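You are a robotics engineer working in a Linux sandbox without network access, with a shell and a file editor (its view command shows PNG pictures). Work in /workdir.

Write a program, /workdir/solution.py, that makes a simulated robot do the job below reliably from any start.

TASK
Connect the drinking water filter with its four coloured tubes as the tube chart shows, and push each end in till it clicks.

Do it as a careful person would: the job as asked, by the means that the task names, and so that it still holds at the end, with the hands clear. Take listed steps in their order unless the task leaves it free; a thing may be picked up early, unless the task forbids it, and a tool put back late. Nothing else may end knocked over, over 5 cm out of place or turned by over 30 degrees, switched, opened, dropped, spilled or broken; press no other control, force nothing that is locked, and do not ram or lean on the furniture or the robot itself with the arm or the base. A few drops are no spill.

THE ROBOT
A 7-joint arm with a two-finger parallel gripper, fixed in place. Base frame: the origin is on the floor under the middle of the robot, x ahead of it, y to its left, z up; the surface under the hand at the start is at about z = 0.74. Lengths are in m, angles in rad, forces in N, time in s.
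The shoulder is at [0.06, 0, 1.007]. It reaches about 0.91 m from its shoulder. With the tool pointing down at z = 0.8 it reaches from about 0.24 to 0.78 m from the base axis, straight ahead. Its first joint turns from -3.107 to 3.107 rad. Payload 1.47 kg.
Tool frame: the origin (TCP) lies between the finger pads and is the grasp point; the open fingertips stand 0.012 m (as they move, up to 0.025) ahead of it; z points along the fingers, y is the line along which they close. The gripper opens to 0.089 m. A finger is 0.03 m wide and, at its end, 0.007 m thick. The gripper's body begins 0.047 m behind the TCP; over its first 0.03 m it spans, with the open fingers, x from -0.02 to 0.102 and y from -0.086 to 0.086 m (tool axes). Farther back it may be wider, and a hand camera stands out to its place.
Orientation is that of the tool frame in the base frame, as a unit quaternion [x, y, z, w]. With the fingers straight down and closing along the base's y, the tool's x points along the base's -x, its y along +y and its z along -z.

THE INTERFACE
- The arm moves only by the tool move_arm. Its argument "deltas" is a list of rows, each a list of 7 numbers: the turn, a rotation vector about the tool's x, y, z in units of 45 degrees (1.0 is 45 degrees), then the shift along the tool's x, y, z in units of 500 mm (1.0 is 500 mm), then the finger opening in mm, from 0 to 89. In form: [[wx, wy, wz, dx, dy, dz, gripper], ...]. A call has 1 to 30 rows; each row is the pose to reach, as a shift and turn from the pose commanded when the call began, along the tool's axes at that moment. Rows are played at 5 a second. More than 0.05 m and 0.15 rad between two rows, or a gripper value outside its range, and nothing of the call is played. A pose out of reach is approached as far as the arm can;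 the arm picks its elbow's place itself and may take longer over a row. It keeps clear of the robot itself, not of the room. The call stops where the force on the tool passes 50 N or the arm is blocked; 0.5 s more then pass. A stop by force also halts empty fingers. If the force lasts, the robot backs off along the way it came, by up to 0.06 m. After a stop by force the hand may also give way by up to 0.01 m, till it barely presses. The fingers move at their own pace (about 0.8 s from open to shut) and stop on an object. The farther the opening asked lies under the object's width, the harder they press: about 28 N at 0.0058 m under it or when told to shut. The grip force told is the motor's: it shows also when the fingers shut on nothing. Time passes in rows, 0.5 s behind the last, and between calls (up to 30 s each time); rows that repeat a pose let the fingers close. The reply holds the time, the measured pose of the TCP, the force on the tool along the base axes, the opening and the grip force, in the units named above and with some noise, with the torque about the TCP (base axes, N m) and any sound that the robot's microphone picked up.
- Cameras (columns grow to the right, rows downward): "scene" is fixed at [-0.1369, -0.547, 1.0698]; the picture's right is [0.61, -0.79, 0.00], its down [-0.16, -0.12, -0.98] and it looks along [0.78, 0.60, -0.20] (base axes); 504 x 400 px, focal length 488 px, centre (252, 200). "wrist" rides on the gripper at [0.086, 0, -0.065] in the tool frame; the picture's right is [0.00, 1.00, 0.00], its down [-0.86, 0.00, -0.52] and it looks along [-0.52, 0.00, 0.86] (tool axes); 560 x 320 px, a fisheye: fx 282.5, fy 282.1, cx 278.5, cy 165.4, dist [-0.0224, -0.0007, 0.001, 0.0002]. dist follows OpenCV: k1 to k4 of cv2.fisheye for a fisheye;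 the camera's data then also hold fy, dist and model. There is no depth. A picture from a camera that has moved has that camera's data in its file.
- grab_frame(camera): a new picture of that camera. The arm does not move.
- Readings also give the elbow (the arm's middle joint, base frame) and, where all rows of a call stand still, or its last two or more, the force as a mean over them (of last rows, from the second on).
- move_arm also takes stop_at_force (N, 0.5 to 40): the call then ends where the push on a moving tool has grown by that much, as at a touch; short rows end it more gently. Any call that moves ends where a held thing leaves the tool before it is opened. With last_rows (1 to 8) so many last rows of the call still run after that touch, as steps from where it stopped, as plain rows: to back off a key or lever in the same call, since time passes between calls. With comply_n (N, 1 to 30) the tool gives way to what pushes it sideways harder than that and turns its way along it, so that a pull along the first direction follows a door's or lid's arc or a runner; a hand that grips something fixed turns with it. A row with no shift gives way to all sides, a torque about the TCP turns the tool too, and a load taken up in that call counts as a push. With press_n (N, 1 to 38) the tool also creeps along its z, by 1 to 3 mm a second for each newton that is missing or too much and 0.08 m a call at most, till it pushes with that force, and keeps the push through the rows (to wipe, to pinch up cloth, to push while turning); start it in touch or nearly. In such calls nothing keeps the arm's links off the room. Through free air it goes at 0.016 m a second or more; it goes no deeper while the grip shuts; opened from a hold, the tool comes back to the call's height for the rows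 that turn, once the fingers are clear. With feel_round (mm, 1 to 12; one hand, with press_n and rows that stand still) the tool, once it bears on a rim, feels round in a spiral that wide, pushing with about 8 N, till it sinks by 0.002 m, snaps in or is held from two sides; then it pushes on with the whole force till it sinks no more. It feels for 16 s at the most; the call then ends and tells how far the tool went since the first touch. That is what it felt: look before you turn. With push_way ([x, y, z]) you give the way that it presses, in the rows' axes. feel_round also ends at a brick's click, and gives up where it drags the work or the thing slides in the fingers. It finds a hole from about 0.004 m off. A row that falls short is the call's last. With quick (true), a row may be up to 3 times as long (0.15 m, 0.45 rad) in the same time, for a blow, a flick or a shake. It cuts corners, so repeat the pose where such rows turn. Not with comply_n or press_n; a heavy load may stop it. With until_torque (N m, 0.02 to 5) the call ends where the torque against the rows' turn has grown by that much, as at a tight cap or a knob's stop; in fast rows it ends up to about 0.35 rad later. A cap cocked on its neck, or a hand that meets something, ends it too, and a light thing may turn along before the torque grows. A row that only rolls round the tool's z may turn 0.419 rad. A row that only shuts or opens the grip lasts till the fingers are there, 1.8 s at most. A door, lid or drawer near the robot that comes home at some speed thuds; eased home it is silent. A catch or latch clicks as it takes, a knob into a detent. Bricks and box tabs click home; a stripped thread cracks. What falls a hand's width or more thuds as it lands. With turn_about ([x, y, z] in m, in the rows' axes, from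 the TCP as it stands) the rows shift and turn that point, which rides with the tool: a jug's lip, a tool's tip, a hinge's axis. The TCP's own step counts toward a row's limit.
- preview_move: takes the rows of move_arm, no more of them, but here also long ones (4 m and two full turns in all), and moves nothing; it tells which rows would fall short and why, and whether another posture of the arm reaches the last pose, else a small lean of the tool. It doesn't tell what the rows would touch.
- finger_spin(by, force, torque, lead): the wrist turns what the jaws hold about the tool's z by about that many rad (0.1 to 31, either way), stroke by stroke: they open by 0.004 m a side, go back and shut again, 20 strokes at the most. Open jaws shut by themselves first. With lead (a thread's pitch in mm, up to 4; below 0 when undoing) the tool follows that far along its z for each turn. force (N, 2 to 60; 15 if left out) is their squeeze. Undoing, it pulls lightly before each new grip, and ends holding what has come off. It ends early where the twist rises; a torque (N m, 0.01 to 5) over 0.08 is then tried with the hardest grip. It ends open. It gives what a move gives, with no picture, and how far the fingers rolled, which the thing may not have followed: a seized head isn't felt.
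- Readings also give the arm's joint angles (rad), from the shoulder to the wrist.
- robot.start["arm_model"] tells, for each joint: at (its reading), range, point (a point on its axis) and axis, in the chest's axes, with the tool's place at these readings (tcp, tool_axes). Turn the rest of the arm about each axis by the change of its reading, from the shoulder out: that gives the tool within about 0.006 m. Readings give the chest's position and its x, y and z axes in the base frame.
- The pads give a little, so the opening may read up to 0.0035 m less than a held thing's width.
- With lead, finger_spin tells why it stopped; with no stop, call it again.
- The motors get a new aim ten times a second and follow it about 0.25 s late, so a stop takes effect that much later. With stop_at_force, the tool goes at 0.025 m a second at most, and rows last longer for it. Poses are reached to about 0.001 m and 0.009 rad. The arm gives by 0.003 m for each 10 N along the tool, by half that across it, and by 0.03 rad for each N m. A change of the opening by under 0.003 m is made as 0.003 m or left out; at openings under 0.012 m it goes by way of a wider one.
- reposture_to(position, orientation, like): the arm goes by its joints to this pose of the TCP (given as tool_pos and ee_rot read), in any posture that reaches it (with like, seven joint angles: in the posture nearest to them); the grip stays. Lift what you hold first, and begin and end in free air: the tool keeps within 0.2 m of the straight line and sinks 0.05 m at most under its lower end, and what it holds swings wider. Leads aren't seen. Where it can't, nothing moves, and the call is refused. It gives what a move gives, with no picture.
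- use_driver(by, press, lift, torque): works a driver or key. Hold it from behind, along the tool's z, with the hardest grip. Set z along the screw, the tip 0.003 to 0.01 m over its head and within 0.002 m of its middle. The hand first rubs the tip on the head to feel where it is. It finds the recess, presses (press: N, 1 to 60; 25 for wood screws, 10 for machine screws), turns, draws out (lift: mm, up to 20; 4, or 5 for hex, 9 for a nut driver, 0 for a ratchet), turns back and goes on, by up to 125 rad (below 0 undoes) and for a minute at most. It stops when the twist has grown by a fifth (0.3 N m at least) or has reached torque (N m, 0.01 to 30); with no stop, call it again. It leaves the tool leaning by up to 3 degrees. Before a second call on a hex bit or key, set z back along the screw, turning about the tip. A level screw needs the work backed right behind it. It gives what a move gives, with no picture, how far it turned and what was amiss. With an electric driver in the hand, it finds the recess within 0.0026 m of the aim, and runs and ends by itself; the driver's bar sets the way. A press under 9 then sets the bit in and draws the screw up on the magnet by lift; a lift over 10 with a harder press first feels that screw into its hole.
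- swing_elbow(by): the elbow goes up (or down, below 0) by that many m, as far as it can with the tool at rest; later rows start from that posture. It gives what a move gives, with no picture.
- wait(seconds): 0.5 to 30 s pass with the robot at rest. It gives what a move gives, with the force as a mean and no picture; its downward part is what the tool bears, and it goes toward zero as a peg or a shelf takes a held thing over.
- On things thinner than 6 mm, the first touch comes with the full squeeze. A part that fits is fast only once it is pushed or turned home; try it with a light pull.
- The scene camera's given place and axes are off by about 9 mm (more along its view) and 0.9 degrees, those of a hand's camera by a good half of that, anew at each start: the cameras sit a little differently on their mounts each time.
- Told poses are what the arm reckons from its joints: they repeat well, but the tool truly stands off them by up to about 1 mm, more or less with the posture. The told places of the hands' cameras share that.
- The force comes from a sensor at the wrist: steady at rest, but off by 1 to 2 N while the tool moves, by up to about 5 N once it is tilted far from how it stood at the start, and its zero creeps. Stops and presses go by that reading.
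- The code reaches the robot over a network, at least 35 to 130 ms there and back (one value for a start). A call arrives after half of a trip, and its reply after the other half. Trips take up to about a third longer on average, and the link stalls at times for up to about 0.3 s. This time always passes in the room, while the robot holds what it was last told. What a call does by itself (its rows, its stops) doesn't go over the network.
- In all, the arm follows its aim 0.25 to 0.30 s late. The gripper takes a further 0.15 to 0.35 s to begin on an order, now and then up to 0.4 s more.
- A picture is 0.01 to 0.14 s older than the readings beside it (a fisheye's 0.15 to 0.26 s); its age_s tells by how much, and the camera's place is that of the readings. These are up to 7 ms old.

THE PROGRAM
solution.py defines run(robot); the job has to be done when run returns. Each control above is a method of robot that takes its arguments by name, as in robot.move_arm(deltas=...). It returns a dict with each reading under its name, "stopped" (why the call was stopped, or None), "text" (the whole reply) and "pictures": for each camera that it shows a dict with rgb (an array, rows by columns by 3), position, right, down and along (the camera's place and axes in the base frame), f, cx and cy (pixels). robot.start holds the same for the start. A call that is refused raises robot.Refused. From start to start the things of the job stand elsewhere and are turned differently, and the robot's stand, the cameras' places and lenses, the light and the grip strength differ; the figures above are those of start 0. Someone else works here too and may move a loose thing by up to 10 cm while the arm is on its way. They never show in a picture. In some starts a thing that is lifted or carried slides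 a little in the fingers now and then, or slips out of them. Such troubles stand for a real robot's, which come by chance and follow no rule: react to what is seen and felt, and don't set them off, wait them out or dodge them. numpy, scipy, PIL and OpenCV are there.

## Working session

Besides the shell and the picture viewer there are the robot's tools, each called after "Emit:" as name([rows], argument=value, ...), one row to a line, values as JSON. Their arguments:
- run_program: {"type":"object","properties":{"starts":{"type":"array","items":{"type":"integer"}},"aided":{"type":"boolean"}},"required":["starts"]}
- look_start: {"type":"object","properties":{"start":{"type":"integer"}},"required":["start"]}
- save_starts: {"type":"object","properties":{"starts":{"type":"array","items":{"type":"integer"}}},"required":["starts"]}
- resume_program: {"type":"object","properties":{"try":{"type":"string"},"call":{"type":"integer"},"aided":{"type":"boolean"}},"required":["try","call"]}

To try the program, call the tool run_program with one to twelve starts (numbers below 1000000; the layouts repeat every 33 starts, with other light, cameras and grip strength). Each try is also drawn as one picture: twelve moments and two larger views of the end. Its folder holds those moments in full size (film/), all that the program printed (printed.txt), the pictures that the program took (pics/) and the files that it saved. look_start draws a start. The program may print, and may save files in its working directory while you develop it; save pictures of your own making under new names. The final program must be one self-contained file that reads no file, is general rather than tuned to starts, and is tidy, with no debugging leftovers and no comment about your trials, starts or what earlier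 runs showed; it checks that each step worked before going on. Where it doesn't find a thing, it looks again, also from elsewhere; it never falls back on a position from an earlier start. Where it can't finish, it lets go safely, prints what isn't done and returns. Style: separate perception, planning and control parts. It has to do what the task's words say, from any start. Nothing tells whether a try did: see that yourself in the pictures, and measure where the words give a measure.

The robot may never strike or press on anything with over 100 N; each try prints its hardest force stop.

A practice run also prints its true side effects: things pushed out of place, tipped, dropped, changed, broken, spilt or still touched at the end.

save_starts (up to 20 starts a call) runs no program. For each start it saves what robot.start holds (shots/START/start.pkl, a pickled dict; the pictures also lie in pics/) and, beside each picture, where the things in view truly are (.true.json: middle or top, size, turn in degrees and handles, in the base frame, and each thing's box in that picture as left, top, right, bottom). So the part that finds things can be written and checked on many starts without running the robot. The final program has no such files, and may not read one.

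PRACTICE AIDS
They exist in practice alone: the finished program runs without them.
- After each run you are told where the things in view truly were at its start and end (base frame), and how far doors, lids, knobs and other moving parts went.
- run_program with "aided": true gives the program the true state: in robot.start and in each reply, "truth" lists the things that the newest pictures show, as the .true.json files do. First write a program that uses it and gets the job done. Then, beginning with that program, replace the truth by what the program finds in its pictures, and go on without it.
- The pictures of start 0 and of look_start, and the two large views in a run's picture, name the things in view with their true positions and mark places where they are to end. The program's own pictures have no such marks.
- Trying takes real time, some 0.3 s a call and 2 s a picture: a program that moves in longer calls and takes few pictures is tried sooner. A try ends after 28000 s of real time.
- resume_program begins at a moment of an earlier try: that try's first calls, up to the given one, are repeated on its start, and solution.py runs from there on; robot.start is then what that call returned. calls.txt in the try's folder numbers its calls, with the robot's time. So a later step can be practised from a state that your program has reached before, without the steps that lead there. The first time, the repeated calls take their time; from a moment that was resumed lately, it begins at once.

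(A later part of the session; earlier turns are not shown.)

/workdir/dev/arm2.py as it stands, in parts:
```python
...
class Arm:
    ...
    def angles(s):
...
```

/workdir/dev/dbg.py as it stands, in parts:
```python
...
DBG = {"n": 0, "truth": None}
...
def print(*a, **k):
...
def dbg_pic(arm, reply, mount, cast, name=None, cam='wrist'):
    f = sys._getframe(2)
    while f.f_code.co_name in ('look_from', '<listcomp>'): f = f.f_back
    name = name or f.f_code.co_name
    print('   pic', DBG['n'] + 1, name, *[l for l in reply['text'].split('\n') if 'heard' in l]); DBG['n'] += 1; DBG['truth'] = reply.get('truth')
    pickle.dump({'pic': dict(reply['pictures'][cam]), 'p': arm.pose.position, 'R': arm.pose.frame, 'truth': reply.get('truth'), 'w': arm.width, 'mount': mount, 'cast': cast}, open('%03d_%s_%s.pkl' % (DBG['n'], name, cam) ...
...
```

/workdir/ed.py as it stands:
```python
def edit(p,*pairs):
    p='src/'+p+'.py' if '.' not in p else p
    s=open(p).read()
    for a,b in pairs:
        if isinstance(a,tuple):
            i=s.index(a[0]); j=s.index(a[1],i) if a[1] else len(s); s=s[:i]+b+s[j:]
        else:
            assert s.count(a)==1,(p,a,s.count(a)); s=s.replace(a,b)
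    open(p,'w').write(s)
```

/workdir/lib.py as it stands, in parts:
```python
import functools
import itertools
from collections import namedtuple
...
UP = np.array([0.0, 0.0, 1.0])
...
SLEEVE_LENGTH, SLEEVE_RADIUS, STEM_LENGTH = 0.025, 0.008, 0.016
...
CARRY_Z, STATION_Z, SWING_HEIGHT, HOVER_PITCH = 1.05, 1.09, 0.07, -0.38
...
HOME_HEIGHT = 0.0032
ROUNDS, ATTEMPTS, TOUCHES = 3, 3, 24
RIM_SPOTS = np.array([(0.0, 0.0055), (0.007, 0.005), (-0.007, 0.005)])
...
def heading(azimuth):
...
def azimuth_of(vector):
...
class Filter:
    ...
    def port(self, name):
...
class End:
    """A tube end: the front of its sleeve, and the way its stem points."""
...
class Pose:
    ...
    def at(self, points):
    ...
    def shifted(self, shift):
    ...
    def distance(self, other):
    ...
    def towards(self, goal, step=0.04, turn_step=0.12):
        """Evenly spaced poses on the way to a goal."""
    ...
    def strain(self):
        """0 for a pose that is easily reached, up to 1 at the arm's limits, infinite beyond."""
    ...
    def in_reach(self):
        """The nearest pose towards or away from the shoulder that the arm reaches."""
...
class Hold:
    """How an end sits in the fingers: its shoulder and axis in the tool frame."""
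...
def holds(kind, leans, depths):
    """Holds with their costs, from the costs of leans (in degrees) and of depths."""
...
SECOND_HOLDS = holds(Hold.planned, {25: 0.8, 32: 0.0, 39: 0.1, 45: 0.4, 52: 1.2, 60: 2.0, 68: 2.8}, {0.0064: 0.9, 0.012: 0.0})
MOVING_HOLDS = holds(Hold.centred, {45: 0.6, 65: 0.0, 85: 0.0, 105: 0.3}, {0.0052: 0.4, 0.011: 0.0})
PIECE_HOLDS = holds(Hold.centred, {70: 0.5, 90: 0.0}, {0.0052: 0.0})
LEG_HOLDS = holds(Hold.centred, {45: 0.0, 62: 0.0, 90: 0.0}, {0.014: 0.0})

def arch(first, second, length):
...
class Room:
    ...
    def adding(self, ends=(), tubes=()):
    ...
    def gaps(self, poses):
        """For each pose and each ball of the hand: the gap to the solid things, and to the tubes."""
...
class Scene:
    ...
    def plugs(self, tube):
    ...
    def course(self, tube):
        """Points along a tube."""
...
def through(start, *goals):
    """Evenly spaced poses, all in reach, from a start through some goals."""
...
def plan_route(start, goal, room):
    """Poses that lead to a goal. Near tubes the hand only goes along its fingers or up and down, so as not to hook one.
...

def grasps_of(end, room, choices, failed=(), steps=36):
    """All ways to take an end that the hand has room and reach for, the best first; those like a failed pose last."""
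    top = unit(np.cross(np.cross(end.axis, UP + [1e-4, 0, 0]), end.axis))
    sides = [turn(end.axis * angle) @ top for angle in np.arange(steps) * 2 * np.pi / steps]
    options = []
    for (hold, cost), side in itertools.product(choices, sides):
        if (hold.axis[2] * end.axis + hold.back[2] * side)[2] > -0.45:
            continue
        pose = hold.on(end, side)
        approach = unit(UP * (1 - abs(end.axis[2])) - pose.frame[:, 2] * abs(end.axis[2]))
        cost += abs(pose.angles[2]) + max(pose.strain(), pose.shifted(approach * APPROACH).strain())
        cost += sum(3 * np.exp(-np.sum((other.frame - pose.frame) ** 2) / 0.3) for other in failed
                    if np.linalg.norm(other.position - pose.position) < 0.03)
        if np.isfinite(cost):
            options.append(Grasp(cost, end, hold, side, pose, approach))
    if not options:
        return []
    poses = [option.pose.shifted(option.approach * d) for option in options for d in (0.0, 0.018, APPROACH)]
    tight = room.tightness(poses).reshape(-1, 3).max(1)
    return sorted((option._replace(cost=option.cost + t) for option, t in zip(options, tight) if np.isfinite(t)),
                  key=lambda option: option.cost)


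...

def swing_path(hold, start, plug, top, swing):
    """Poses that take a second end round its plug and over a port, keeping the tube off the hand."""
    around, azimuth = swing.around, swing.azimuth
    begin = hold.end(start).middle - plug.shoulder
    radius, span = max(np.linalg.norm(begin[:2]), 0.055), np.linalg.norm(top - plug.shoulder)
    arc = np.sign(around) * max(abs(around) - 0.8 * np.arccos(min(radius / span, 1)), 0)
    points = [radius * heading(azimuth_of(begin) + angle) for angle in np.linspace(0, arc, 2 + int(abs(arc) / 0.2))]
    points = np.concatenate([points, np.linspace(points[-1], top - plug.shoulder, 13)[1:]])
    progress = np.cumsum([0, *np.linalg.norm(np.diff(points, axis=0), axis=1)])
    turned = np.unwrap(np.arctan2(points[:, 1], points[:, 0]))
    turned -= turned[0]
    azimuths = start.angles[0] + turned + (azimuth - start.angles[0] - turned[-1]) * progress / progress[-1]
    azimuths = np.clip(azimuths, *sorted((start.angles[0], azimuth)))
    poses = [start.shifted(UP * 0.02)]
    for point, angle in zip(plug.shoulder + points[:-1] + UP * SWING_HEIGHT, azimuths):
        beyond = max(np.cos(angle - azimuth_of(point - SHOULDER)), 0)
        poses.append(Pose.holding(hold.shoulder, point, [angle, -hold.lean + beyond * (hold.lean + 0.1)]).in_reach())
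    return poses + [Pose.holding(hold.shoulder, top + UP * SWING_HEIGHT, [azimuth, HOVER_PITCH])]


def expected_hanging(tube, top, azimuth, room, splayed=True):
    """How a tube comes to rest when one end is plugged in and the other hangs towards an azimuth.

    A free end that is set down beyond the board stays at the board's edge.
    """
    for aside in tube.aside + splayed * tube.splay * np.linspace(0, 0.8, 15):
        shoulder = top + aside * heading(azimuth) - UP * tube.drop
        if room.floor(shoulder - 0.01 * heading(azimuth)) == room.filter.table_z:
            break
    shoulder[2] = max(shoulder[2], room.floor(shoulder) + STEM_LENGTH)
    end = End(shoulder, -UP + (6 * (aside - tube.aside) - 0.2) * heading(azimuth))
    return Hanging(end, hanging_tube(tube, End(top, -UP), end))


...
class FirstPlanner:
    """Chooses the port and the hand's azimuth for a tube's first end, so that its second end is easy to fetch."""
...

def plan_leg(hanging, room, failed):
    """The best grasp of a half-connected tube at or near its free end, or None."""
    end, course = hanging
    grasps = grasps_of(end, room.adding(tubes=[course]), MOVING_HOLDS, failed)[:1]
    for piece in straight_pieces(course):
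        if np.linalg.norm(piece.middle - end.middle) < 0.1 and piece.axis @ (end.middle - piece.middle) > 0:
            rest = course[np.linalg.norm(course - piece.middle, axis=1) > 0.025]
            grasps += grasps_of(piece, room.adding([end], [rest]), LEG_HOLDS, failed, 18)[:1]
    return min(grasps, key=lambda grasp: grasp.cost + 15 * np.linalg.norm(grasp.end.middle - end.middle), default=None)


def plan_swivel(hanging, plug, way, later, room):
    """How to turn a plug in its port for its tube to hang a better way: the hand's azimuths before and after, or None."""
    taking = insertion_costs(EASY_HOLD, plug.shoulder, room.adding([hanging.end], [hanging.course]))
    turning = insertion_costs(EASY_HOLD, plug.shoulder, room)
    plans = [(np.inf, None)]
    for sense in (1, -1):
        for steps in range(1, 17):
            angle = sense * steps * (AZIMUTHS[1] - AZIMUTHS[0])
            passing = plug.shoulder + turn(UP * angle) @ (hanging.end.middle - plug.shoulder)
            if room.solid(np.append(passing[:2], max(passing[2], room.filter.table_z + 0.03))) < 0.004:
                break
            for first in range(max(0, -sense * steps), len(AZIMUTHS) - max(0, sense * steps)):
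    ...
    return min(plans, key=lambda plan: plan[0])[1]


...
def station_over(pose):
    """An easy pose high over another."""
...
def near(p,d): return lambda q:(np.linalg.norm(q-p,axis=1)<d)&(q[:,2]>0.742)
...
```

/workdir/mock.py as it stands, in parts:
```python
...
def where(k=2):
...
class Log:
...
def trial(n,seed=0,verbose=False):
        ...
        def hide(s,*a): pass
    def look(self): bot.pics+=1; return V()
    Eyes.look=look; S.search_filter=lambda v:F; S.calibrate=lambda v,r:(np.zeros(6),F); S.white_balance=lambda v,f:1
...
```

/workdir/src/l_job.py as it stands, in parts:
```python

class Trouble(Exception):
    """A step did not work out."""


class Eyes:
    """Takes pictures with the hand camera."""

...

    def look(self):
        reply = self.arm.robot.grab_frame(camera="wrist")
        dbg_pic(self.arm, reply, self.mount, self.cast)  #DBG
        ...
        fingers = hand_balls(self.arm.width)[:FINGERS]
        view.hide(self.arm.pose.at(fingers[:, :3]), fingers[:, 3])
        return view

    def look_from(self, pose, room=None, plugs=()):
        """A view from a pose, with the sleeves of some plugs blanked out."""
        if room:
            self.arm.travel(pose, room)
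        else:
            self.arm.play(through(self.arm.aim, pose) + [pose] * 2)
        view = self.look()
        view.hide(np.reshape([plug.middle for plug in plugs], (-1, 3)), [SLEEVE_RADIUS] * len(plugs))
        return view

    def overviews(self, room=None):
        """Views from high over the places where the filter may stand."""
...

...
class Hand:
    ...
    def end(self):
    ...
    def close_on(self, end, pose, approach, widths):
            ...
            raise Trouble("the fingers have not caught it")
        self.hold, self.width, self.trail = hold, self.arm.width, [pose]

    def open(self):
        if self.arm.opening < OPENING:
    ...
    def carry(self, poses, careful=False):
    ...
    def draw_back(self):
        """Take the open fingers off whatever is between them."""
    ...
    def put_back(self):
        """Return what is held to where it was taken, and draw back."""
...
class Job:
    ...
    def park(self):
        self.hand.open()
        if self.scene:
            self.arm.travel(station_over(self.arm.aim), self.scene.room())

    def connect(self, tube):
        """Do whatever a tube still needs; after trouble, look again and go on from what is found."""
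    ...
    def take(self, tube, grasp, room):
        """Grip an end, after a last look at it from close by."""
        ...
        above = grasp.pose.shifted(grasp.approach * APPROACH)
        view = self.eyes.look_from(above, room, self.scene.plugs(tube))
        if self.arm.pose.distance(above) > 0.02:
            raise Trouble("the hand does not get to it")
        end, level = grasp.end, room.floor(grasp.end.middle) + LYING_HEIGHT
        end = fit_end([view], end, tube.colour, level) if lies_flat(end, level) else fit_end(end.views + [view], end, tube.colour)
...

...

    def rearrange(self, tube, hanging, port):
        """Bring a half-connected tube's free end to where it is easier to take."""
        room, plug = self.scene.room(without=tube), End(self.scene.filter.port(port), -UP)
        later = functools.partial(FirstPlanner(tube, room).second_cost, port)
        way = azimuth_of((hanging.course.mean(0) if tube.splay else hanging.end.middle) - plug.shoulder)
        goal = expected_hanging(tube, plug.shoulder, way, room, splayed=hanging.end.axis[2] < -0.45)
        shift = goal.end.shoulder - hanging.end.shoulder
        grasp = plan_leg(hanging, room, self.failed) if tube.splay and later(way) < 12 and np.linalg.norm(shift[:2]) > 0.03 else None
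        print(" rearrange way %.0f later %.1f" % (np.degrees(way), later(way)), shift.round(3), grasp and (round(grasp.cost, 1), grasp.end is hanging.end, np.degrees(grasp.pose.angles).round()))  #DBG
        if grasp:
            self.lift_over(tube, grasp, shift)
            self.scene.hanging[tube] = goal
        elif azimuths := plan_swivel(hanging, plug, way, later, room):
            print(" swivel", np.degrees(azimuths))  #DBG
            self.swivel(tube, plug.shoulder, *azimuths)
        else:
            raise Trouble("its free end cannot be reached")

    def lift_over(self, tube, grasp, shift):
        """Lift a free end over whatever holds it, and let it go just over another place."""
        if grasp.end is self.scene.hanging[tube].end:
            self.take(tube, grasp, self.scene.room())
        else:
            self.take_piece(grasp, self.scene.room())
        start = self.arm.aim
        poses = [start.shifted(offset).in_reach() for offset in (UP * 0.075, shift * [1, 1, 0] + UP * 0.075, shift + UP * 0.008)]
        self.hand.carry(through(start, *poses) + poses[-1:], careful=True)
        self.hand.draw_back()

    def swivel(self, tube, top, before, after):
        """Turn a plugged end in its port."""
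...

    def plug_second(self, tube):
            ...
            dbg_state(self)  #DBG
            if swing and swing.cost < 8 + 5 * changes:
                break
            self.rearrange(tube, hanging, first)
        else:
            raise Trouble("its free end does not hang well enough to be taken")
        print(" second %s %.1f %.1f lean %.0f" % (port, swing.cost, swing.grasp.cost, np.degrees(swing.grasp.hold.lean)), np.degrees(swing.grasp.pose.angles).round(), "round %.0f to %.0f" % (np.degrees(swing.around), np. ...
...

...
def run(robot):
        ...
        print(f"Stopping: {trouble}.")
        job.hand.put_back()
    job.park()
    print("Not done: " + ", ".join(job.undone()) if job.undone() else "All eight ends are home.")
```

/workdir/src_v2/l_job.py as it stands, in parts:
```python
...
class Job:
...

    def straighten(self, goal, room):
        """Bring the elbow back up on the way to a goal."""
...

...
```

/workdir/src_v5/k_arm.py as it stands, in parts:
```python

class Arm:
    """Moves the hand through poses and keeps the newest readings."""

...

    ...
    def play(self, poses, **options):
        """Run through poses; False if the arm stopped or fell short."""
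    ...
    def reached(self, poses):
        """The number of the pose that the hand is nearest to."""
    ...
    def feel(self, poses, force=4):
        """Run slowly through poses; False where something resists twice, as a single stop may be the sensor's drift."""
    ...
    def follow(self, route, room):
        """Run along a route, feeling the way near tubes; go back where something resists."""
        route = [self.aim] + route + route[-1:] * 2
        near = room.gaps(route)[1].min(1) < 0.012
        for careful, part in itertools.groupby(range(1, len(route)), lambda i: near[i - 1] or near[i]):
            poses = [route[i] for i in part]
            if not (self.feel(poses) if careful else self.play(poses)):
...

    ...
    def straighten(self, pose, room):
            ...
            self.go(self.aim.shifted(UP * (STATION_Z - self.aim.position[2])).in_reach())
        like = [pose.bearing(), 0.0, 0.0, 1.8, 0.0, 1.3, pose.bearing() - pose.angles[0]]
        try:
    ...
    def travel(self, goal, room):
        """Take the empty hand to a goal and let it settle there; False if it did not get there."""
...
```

```bash
cd /workdir && cp -r src src_v6 && python - <<'E'
from ed import edit
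edit('g_geom',("LEG_HOLDS = holds(Hold.centred, {45: 0.0, 62: 0.0, 90: 0.0}, {0.014: 0.0})\n",""))
edit('i_plan',(("def plan_leg(","def plan_swivel"),''),
("def grasps_of(",'''def side_entry(goal, room):
    """For a goal at which the hand touches a tube: a pose beside it from which the tube is nudged aside, or None."""
    across = heading(azimuth_of(goal.frame[:, 1]))
    entries = [goal.shifted(across * offset) for offset in (0.0, 0.025, -0.025, 0.045, -0.045, 0.065, -0.065)]
    solid, soft = room.gaps(entries)
    halfway = room.gaps([goal.towards(entry, 0.035)[0] for entry in entries])[0]
    usable = (np.minimum(solid, halfway).min(1) > 0.006) & np.isfinite([entry.strain() for entry in entries])
    best = np.argmax(np.where(usable, np.minimum(soft.min(1), 0.008), -np.inf))
    return entries[best] if best and soft[0].min() < 0.002 else None


def grasps_of('''))
edit('k_arm',("""        near = room.gaps(route)[1].min(1) < 0.012
        for careful, part in itertools.groupby(range(1, len(route)), lambda i: near[i - 1] or near[i]):
""","""        near = room.gaps(route)[1].min(1) < 0.012
        for careful, part in itertools.groupby(range(1, len(route)), lambda i: near[max(i - 3, 0):i + 1].any()):
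"""),
("Run along a route, feeling the way near tubes;","Run along a route, feeling the way near tubes and just after;"),
(("    def straighten(","        like = ["),'''    def rise(self, room):
        """Take the hand up into free air; where a tube holds it, slip out sideways first."""
        if self.follow(plan_route(self.aim, station_over(self.aim), room), room) or self.pose.position[2] > STATION_Z - 0.06:
            return
        start = self.aim
        for way in (0.0, -1.0, -1j, 1j, 1.0):
            aside = start.shifted(0.07 * abs(way) * heading(start.angles[0] + np.angle(way))).in_reach()
            route = [start] + through(start, aside, aside.shifted(UP * (STATION_Z - aside.position[2])).in_reach())
            solid = room.gaps(route)[0].min(1)
            if solid.min() >= min(solid[0], 0.005):
                if self.feel(route) or self.pose.position[2] > STATION_Z - 0.06:
                    return
                print("   HELD", way)  #DBG
                self.play(route[:max(self.reached(route), 1)][::-1])
        raise Trouble("the hand is caught")

    def straighten(self, pose, room):
        """Rise into free air and go to a pose there, arriving with the elbow up."""
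        self.rise(room)
'''),
("\nclass Arm:",'''
class Trouble(Exception):
    """A step did not work out."""


class Arm:'''))
edit('l_job',('''class Trouble(Exception):
    """A step did not work out."""


''',''),
("""        self.hold, self.width, self.trail = hold, self.arm.width, [pose]
""","""        self.hold, self.width, self.trail = hold, self.arm.width, [pose]
        self.carry([pose.shifted(UP * 0.005)] * 2)
"""),
("""        view = self.eyes.look_from(above, room, self.scene.plugs(tube))
        if self.arm.pose.distance(above) > 0.02:
            raise Trouble("the hand does not get to it")
""","""        entry = side_entry(above, room)
        if entry: print(" entry", (entry.position - above.position).round(3))  #DBG
        if not (self.arm.travel(entry or above, room) and (not entry or self.arm.feel(entry.towards(above, 0.01) + [above] * 3))):
            raise Trouble("the hand does not get to it")
        view = self.eyes.look(self.scene.plugs(tube))
"""),
("""    def look(self):
""","""    def look(self, plugs=()):
        \"\"\"A view with the fingers and the sleeves of some plugs blanked out.\"\"\"
"""),
("""        view.hide(self.arm.pose.at(fingers[:, :3]), fingers[:, 3])
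""","""        view.hide(self.arm.pose.at(fingers[:, :3]), fingers[:, 3])
        view.hide(np.reshape([plug.middle for plug in plugs], (-1, 3)), [SLEEVE_RADIUS] * len(plugs))
"""),
(('        """A view from a pose, with','        if room:'),''),
(("        view = self.look()\n        view.hide(np.reshape","    def overviews"),"        return self.look(plugs)\n\n"),
(("    def rearrange(","    def swivel("),'''    def rearrange(self, tube, hanging, port):
        """Bring a half-connected tube's free end to where it is easier to take."""
        room, plug = self.scene.room(without=tube), End(self.scene.filter.port(port), -UP)
        later = functools.partial(FirstPlanner(tube, room).second_cost, port)
        way = azimuth_of((hanging.course.mean(0) if tube.splay else hanging.end.middle) - plug.shoulder)
        better = min(way + np.radians(np.arange(-60, 61, 15)), key=lambda other: later(other) + abs(other - way))
        goal = expected_hanging(tube, plug.shoulder, better, room)
        shift = goal.end.shoulder - hanging.end.shoulder
        grasps = grasps_of(hanging.end, room.adding(tubes=[hanging.course]), MOVING_HOLDS + SECOND_HOLDS, self.failed)
        print(" rearrange way %.0f later %.1f" % (np.degrees(way), later(way)), round(np.degrees(better)), shift.round(3), grasps and (round(grasps[0].cost, 1), np.degrees(grasps[0].pose.angles).round()))  #DBG
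        if tube.splay and grasps and grasps[0].cost + later(better) < 18 and np.linalg.norm(shift[:2]) > 0.03:
            self.lift_over(tube, grasps[0], shift)
            self.scene.hanging[tube] = goal
        elif azimuths := plan_swivel(hanging, plug, way, later, room):
            print(" swivel", np.degrees(azimuths))  #DBG
            self.swivel(tube, plug.shoulder, *azimuths)
        else:
            return False
        return True

    def lift_over(self, tube, grasp, shift):
        """Lift a free end over whatever holds it, and let it go just over another place."""
        self.take(tube, grasp, self.scene.room())
        start = self.arm.aim
        poses = [start.shifted(offset).in_reach() for offset in (UP * 0.075, shift * [1, 1, 0] + UP * 0.075, shift + UP * 0.003)]
        self.hand.carry(through(start, *poses) + poses[-1:], careful=True)
        self.hand.draw_back()

'''),
("""            if swing and swing.cost < 8 + 5 * changes:
                break
            self.rearrange(tube, hanging, first)
        else:
""","""            if changes == 2 or swing and good_enough(tube, swing, changes) or not self.rearrange(tube, hanging, first):
                break
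        if not swing:
"""),
("""        job.hand.put_back()
    job.park()
""","""        job.hand.put_back()
    job.park()
"""),
("""        if self.scene:
            self.arm.travel(station_over(self.arm.aim), self.scene.room())
""","""        if self.scene:
            with contextlib.suppress(Trouble):
                self.arm.rise(self.scene.room())
"""))
edit('i_plan',("def swing_path(",'''def good_enough(tube, swing, changes):
    """Whether to go for a second end as it hangs. A long tube's own bend may be in the way wherever it hangs."""
    return max(swing.cost - swing.grasp.cost - 5, swing.grasp.cost - (18 if tube.splay else 6)) < 5 * changes


def swing_path('''),
("def expected_hanging(tube, top, azimuth, room, splayed=True):","def expected_hanging(tube, top, azimuth, room, splayed=True):"))
edit('a_head',("import functools\n","import contextlib\nimport functools\n"),("ROUNDS, ATTEMPTS, TOUCHES = 3, 3, 24","ROUNDS, ATTEMPTS, TOUCHES = 3, 4, 24"))
E
sed -i 's/def look(self): bot/def look(self,p=()): bot/' mock.py; sed -i "s/('look_from', '<listcomp>')/('look_from', '<listcomp>')/" dev/dbg.py; sh mklib.sh; sh build.sh; sed -n '/^class Eyes/,/def overviews/p' src/l_job.py; sed -n 80,130p mock.py
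```

```text
class Eyes:
    """Takes pictures with the hand camera."""

    def __init__(self, arm):
        self.arm, self.mount, self.cast = arm, np.zeros(6), np.ones(3)

    def look(self, plugs=()):
        """A view with the fingers and the sleeves of some plugs blanked out."""
        reply = self.arm.robot.grab_frame(camera="wrist")
        dbg_pic(self.arm, reply, self.mount, self.cast)  #DBG
        view = View(reply["pictures"]["wrist"], self.mount, self.cast)
        fingers = hand_balls(self.arm.width)[:FINGERS]
        view.hide(self.arm.pose.at(fingers[:, :3]), fingers[:, 3])
        view.hide(np.reshape([plug.middle for plug in plugs], (-1, 3)), [SLEEVE_RADIUS] * len(plugs))
        return view

    def look_from(self, pose, room=None, plugs=()):
        if room:
            self.arm.travel(pose, room)
        else:
            self.arm.play(through(self.arm.aim, pose) + [pose] * 2)
        return self.look(plugs)

    def overviews(self, room=None):
    Eyes.look=look; S.search_filter=lambda v:F; S.calibrate=lambda v,r:(np.zeros(6),F); S.white_balance=lambda v,f:1
    S.likely_places=lambda v,c,r,a:[np.mean([e.middle for e in ends[c]],0)]
    def note(self,views):
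        for t in TUBES:
            if not self.plugs(t): self.lying[t]=np.concatenate([arch(*ends[t.colour],t.length)+rng.normal(size=3)*[.001,.001,0] for _ in range(4)]+[np.linspace(e.shoulder,e.shoulder-0.03*e.axis,8) for e in ends[t.colour]])
    Scene.note=note
    def find(views,c,a):
        t=next(t for t in TUBES if t.colour==c)
        if job.scene.plugs(t):
            p=job.scene.plugs(t)[0]; R=[REAL[c].end]
        else: R=ends[c]
        for e in R: e.match=0.85; e.views=views
        return R
    REAL={}
    def trace(views,c,top,a):
        t=next(t for t in TUBES if t.colour==c); h=job.scene.hanging[t]
        REAL[c]=expected_hanging(t,top,azimuth_of(h.end.shoulder-top)+rng.normal()*float(os.environ.get('DEV',0.25))*(c not in REAL),job.scene.room(),rng.random()<0.8); C=REAL[c].course
        return np.concatenate([np.linspace(a,b,3) for k in (1,4) for a,b in zip(C[k*24:k*24+23],C[k*24+1:k*24+24])])
    S.trace_tube=trace
    S.find_ends=find; S.fit_end=lambda v,e,c,l=None:e; S.overlap=lambda e,p:1; S.patch_of=lambda *a:0; S.colour_near=lambda *a:0; S.plug_height=S.standing_height=lambda *a:0.0; S.refit_filter=lambda v,g,r:(F,5); S.search_filter=lambda v,z=0:F
    S.dbg_end=S.dbg_move=S.dbg_state=lambda *a,**k:0; Job.dbg_held=lambda *a:0; S.fit_held=lambda v,c,e,a:e
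    Job.aim_at=lambda self,port,view:F.port(port)
    def find_hole(self,top,az): self.arm.go(self.hold.upright(top+UP*0.02,az)); self.arm.go(self.hold.upright(top,az)); bot.t+=15; self.arm.clicks=1
    Hand.find_hole=find_hole
    def lay(self,tube,room,ways,lead):
        h=self.hand.hold; ORIG['lay'](self,tube,room,ways,lead); e=h.end(self.arm.pose); e=End(np.r_[e.shoulder[:2],0.7474],e.axis*[1,1,0])
        ends[tube.colour]=[e,End(e.shoulder+np.cross(UP,e.axis)*(0.15 if tube.splay else 0.07)*-ways[0],e.axis)]
    Job.lay_down=lay
    def connect(self,tube): log.tube=tube.colour; print('\n   ',tube.colour[0],end=' '); ORIG['connect'](self,tube)
    Job.connect=connect
    out=io.StringIO(); t0=time.time()
    with contextlib.redirect_stdout(out): job.run(); job.park()
    if verbose=='s':
        import re
        txt=out.getvalue(); L=[]
        parts=re.split(r'\n    ([rygb]) ',txt); L=list(zip(parts[1::2],parts[2::2]))
        o=[]
        for c,seg in L:
            p=re.findall(r'plan ([\d.]+) ([\d.]+)',seg); sc=re.findall(r'second [A-Z ]+ ([\d.]+)',seg); fi=re.findall(r'first ([A-Z ]+) (-?\d+)',seg)
            if p or sc: o.append('%s%s %s %s/%s%s'%(c,'m'*seg.count(' move ')+'R'*seg.count(' rearrange')+'S'*seg.count(' swivel'),''.join(w[0] for w in fi[-1][0].split())+fi[-1][1] if fi else '', '%.0f'%(float(p[-1][0])-float(p[-1][1])) if p else '', '%.0f'%float(sc[-1]) if sc else 'X','!'*seg.count('tube:')))
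        soft={}
        for k,(v,t) in log.notes.items():
            if k[2]=="soft": soft[k[0][0]]=max(soft.get(k[0][0],0),round(v*1000))
        print('%2d %.2f %5.2f t%4.0f d%d'%(n,*F.pose[:2],bot.t,len(job.scene.plugged)),' | '.join(o),soft,[t[:9] for k,(v,t) in log.notes.items() if k[2]!='soft'],flush=True); return
    print('==',n,'F',F.pose[:2],'t %.0f calls %d pics %d reps %d done %d cpu %.0f'%(bot.t,bot.calls,bot.pics,log.reps,len(job.scene.plugged),time.time()-t0))
    txt=out.getvalue()
    if verbose:
        import re
        txt=re.sub(r' +(areas|PLUGGED|inspect|h|push|reposture)\b.*\n','',txt); print(re.sub(' +',' ',txt.replace('\n   ','@').replace('\n',' |')).replace('@','\n  ').strip('\n'))
    else:
        for l in txt.split('\n'):
```

```bash
cd /workdir && ls && wc -l src/* && cat build.sh final.sh && cat mock.py
```

```text
bench.py
build.sh
cl.py
clicks.py
dev
ed.py
final.sh
hang.pk
hang.py
ins.py
kin.py
kink.py
kink2.py
land.py
lf.py
lg.py
lib.py
m1.txt
mklib.sh
mock.py
mom.py
mont.py
ov.py
pics
pk.py
pn.py
pp.py
pu.py
pu2.py
reg.py
rod.py
rod2.py
runs
shapes.pk
shots
solution.py
src
src_v2
src_v3
src_v4
src_v5
src_v6
start0
summ.py
sv.py
t1.py
t10.py
t11.py
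t12.py
t13.py
t14.py
t15.py
t16.py
t17.py
t18.py
t19.py
t2.py
t20.py
t21.py
t23.py
t24.py
t25.py
t26.py
t3.py
t30.py
t4.py
t5.py
t6.py
t7.py
t8.py
t9.py
tch.py
tr.py
viz
yaw.py
    99 src/a_head.py
    88 src/b_view.py
   131 src/c_filter.py
    24 src/d_colour.py
   250 src/e_ends.py
   139 src/g_geom.py
   138 src/h_room.py
   398 src/i_plan.py
   122 src/k_arm.py
   522 src/l_job.py
  1911 total
#!/bin/sh
# build.sh [extra.py] : development build
cat src/[a-k]_*.py dev/dbg.py src/l_job.py $1 > solution.py
#!/bin/sh
# final.sh : the build without development aids
python - <<'F'
import glob,re
text=''
for f in sorted(glob.glob('src/[a-l]_*.py')):
    text+=''.join(l for l in open(f) if '#DBG' not in l)+'\n\n'
text=re.sub(r'\n{4,}','\n\n\n',text)
text=re.sub(r'\n\n\n(    )',r'\n\n\1',text).strip()+'\n'
open('solution.py','w').write(text)
F
python -m pyflakes solution.py 2>/dev/null; python -c "import ast;ast.parse(open('solution.py').read())"; wc solution.py
import os,sys,json,pickle,io,contextlib,time,numpy as np
from scipy.spatial.transform import Rotation as Ro
import solution as S, kin
from solution import *
class Refused(Exception): pass
class Bot:
    Refused=Refused
    def __init__(s,n,log):
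        s.st=pickle.load(open(f'shots/{n}/start.pkl','rb')); s.q=np.array(s.st['joint angles']); s.t=0; s.w=0.088; s.log=log; s.calls=0; s.pics=0
        x,R,_,_=kin.fk(s.q); s.cmd=(x,R); s.start=s.reply(''); s.job=None
    def reply(s,text,stopped=None):
        x,R,_,P=kin.fk(s.q)
        return dict(t=s.t,tool_pos=x,ee_rot=Ro.from_matrix(R).as_quat(),contact_force=[0,0,0],ft_torque=[0,0,0],gripper_width=s.w,grip_force=0,stopped=stopped,text=text,elbow=P[3],**{'joint angles':s.q.copy()})
    def step(s,x,R):
        q=s.q
        for i in range(6):
            p,F,J,_=kin.fk(q); e=np.r_[x-p,cv2.Rodrigues(R@F.T)[0].ravel()]
            if np.abs(e).max()<2e-4: break
            W=np.ones(7)
            for k in range(3):
                dq=(W[:,None]*J.T)@np.linalg.solve(J@(W[:,None]*J.T)+1e-5*np.eye(6),e)*(0.5 if i==0 else 1)
                bad=(q+dq<kin.LIM[:,0])|(q+dq>kin.LIM[:,1])
                if not (bad&(W>0)).any(): break
                W[bad]=0
            q=np.clip(q+dq,kin.LIM[:,0],kin.LIM[:,1])
        s.q=q; p,F,J,P=kin.fk(q)
        return np.linalg.norm(x-p)<0.003 and np.linalg.norm(cv2.Rodrigues(R@F.T)[0])<0.04,P
    def move_arm(s,deltas,stop_at_force=None,**o):
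        x0,R0=s.cmd; s.calls+=1; s.t+=0.7; px,pR=x0,R0; poses=[]; text=''
        for r in deltas:
            x=x0+R0@np.array(r[3:6])*0.5; R=R0@turn(np.array(r[:3])*np.pi/4)
            d=np.linalg.norm(x-px); assert d<0.0501 and np.linalg.norm(cv2.Rodrigues(R@pR.T)[0])<0.151,('row too long',d)
            s.t+=max(0.2,d/0.025 if stop_at_force else 0); ok,P=s.step(x,R); px,pR=x,R; poses.append(Pose(x,hand_angles(R)))
            s.log.posture(s.q,P)
            if not ok:
                text='out of reach'; s.log.note('OOR q %s'%s.q.round(1)); px,pR=kin.fk(s.q)[:2]; break
        s.cmd=(px,pR); s.w=(0.006 if 'piece' in where(9) else 0.0167 if s.w>0.02 else s.w) if r[6]==0 else r[6]/1000; s.log.path(poses)
        return s.reply(text)
    def wait(s,seconds): s.t+=seconds; return s.reply('')
    def reposture_to(s,position,orientation,like):
        q0=s.q; s.q=np.array(like); x,R=np.array(position),Ro.from_quat(orientation).as_matrix(); p,F,_,_=kin.fk(s.q)
        for k in np.linspace(0.1,1,10): s.step(p+(x-p)*k,turn(cv2.Rodrigues(R@F.T)[0].ravel()*k)@F)
        s.cmd=(x,R); s.t+=1+np.abs(s.q-q0).max()/0.8; s.calls+=1; s.log.reps+=1
        return s.reply('')
def where(k=2):
    f=sys._getframe(1); n=[]
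    while f:
        if f.f_code.co_filename.endswith('solution.py') and f.f_code.co_name not in('play','go','feel','follow','carry','look_from','<listcomp>','run','connect','connect_all','grip'): n.append(f.f_code.co_name)
        f=f.f_back
    return '/'.join(n[::-1][:k])
class Log:
    def __init__(s): s.notes={}; s.reps=0; s.job=None; s.tube=''
    def note(s,t,key=None,val=0):
        k=(s.tube,where(),key or t[:3])
        if k not in s.notes or val>s.notes[k][0]: s.notes[k]=(val,t)
    def posture(s,q,P):
        m=np.minimum(q-kin.LIM[:,0],kin.LIM[:,1]-q)
        if m.min()<0.02: s.note('limit q%d'%(m.argmin()+1))
        if P[3][2]<1.0: s.note('elbow %.2f'%P[3][2],val=-P[3][2])
    def path(s,poses):
        j=s.job
        if not j or not j.scene: return
        w=where(); own=next((t for t in TUBES if t.colour==s.tube),None)
        room=j.scene.room(without=own if j.arm.opening==0 or 'insert' in w else None); so,sf=room.gaps(poses)
        if so[:,PADS:].min()<0.002 or so.min()<-0.003 and 'take' not in w: s.note('solid %.0f'%(so.min()*1000),val=-so.min())
        if sf.min()<-0.002 and 'first/take' not in w and 'move_tube' not in w and 'first/lift' not in w: s.note('soft %.0f ball %d'%(sf.min()*1000,sf.min(0).argmin()),'soft',val=-sf.min())
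def trial(n,seed=0,verbose=False):
    rng=np.random.default_rng(seed*100+n); log=Log(); bot=Bot(n,log); T={}
    for c in('scene','wrist'):
        for t in json.load(open(f'shots/{n}/pics/000_{c}.true.json'))['things']: T[(t['name'],tuple(t['centre']))]=t
    T=list(T.values()); f=[t for t in T if 'filter' in t['name']]
    if not f: return
    F=Filter([*f[0]['centre'][:2],0.8163,np.radians(f[0]['yaw']+90)])
    ends={t.colour:[End(np.r_[e['centre'][:2],0.7474]+heading(np.radians(e['yaw']-90))*0.0054,heading(np.radians(e['yaw']-90))) for e in T if e['name']==t.colour+' tube end'] for t in TUBES}
    job=Job(bot); log.job=job
    class V: 
        def __init__(s): s.place=job.arm.pose.at(CAMERA_AT)
        def hide(s,*a): pass
    def look(self,p=()): bot.pics+=1; return V()
    Eyes.look=look; S.search_filter=lambda v:F; S.calibrate=lambda v,r:(np.zeros(6),F); S.white_balance=lambda v,f:1
    S.likely_places=lambda v,c,r,a:[np.mean([e.middle for e in ends[c]],0)]
    def note(self,views):
        for t in TUBES:
            if not self.plugs(t): self.lying[t]=np.concatenate([arch(*ends[t.colour],t.length)+rng.normal(size=3)*[.001,.001,0] for _ in range(4)]+[np.linspace(e.shoulder,e.shoulder-0.03*e.axis,8) for e in ends[t.colour]])
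    Scene.note=note
    def find(views,c,a):
        t=next(t for t in TUBES if t.colour==c)
        if job.scene.plugs(t):
            p=job.scene.plugs(t)[0]; R=[REAL[c].end]
        else: R=ends[c]
        for e in R: e.match=0.85; e.views=views
        return R
    REAL={}
    def trace(views,c,top,a):
        t=next(t for t in TUBES if t.colour==c); h=job.scene.hanging[t]
        REAL[c]=expected_hanging(t,top,azimuth_of(h.end.shoulder-top)+rng.normal()*float(os.environ.get('DEV',0.25))*(c not in REAL),job.scene.room(),rng.random()<0.8); C=REAL[c].course
        return np.concatenate([np.linspace(a,b,3) for k in (1,4) for a,b in zip(C[k*24:k*24+23],C[k*24+1:k*24+24])])
    S.trace_tube=trace
    S.find_ends=find; S.fit_end=lambda v,e,c,l=None:e; S.overlap=lambda e,p:1; S.patch_of=lambda *a:0; S.colour_near=lambda *a:0; S.plug_height=S.standing_height=lambda *a:0.0; S.refit_filter=lambda v,g,r:(F,5); S.search_filter=lambda v,z=0:F
    S.dbg_end=S.dbg_move=S.dbg_state=lambda *a,**k:0; Job.dbg_held=lambda *a:0; S.fit_held=lambda v,c,e,a:e
    Job.aim_at=lambda self,port,view:F.port(port)
    def find_hole(self,top,az): self.arm.go(self.hold.upright(top+UP*0.02,az)); self.arm.go(self.hold.upright(top,az)); bot.t+=15; self.arm.clicks=1
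    Hand.find_hole=find_hole
    def lay(self,tube,room,ways,lead):
        h=self.hand.hold; ORIG['lay'](self,tube,room,ways,lead); e=h.end(self.arm.pose); e=End(np.r_[e.shoulder[:2],0.7474],e.axis*[1,1,0])
        ends[tube.colour]=[e,End(e.shoulder+np.cross(UP,e.axis)*(0.15 if tube.splay else 0.07)*-ways[0],e.axis)]
    Job.lay_down=lay
    def connect(self,tube): log.tube=tube.colour; print('\n   ',tube.colour[0],end=' '); ORIG['connect'](self,tube)
    Job.connect=connect
    out=io.StringIO(); t0=time.time()
    with contextlib.redirect_stdout(out): job.run(); job.park()
    if verbose=='s':
        import re
        txt=out.getvalue(); L=[]
        parts=re.split(r'\n    ([rygb]) ',txt); L=list(zip(parts[1::2],parts[2::2]))
        o=[]
        for c,seg in L:
            p=re.findall(r'plan ([\d.]+) ([\d.]+)',seg); sc=re.findall(r'second [A-Z ]+ ([\d.]+)',seg); fi=re.findall(r'first ([A-Z ]+) (-?\d+)',seg)
            if p or sc: o.append('%s%s %s %s/%s%s'%(c,'m'*seg.count(' move ')+'R'*seg.count(' rearrange')+'S'*seg.count(' swivel'),''.join(w[0] for w in fi[-1][0].split())+fi[-1][1] if fi else '', '%.0f'%(float(p[-1][0])-float(p[-1][1])) if p else '', '%.0f'%float(sc[-1]) if sc else 'X','!'*seg.count('tube:')))
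        soft={}
        for k,(v,t) in log.notes.items():
            if k[2]=="soft": soft[k[0][0]]=max(soft.get(k[0][0],0),round(v*1000))
        print('%2d %.2f %5.2f t%4.0f d%d'%(n,*F.pose[:2],bot.t,len(job.scene.plugged)),' | '.join(o),soft,[t[:9] for k,(v,t) in log.notes.items() if k[2]!='soft'],flush=True); return
    print('==',n,'F',F.pose[:2],'t %.0f calls %d pics %d reps %d done %d cpu %.0f'%(bot.t,bot.calls,bot.pics,log.reps,len(job.scene.plugged),time.time()-t0))
    txt=out.getvalue()
    if verbose:
        import re
        txt=re.sub(r' +(areas|PLUGGED|inspect|h|push|reposture)\b.*\n','',txt); print(re.sub(' +',' ',txt.replace('\n   ','@').replace('\n',' |')).replace('@','\n  ').strip('\n'))
    else:
        for l in txt.split('\n'):
            if 'tube:' in l or ' move' in l: print('   ',l.strip())
    for k,(v,t) in log.notes.items(): print('    !',k[0],k[1],t)
ORIG=dict(lay=Job.lay_down,connect=Job.connect)
if __name__=='__main__':
    import os
    if os.environ.get('ORDER'): S.TUBES=TUBES=tuple(next(t for t in TUBES if t.colour[0]==c) for c in os.environ['ORDER'])
    if os.environ.get('SWAY'): S.ARCH_SWAY=float(os.environ['SWAY'])
    for n in sys.argv[2:]: trial(int(n),verbose={'v':True,'q':False,'s':'s'}[sys.argv[1]])
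```

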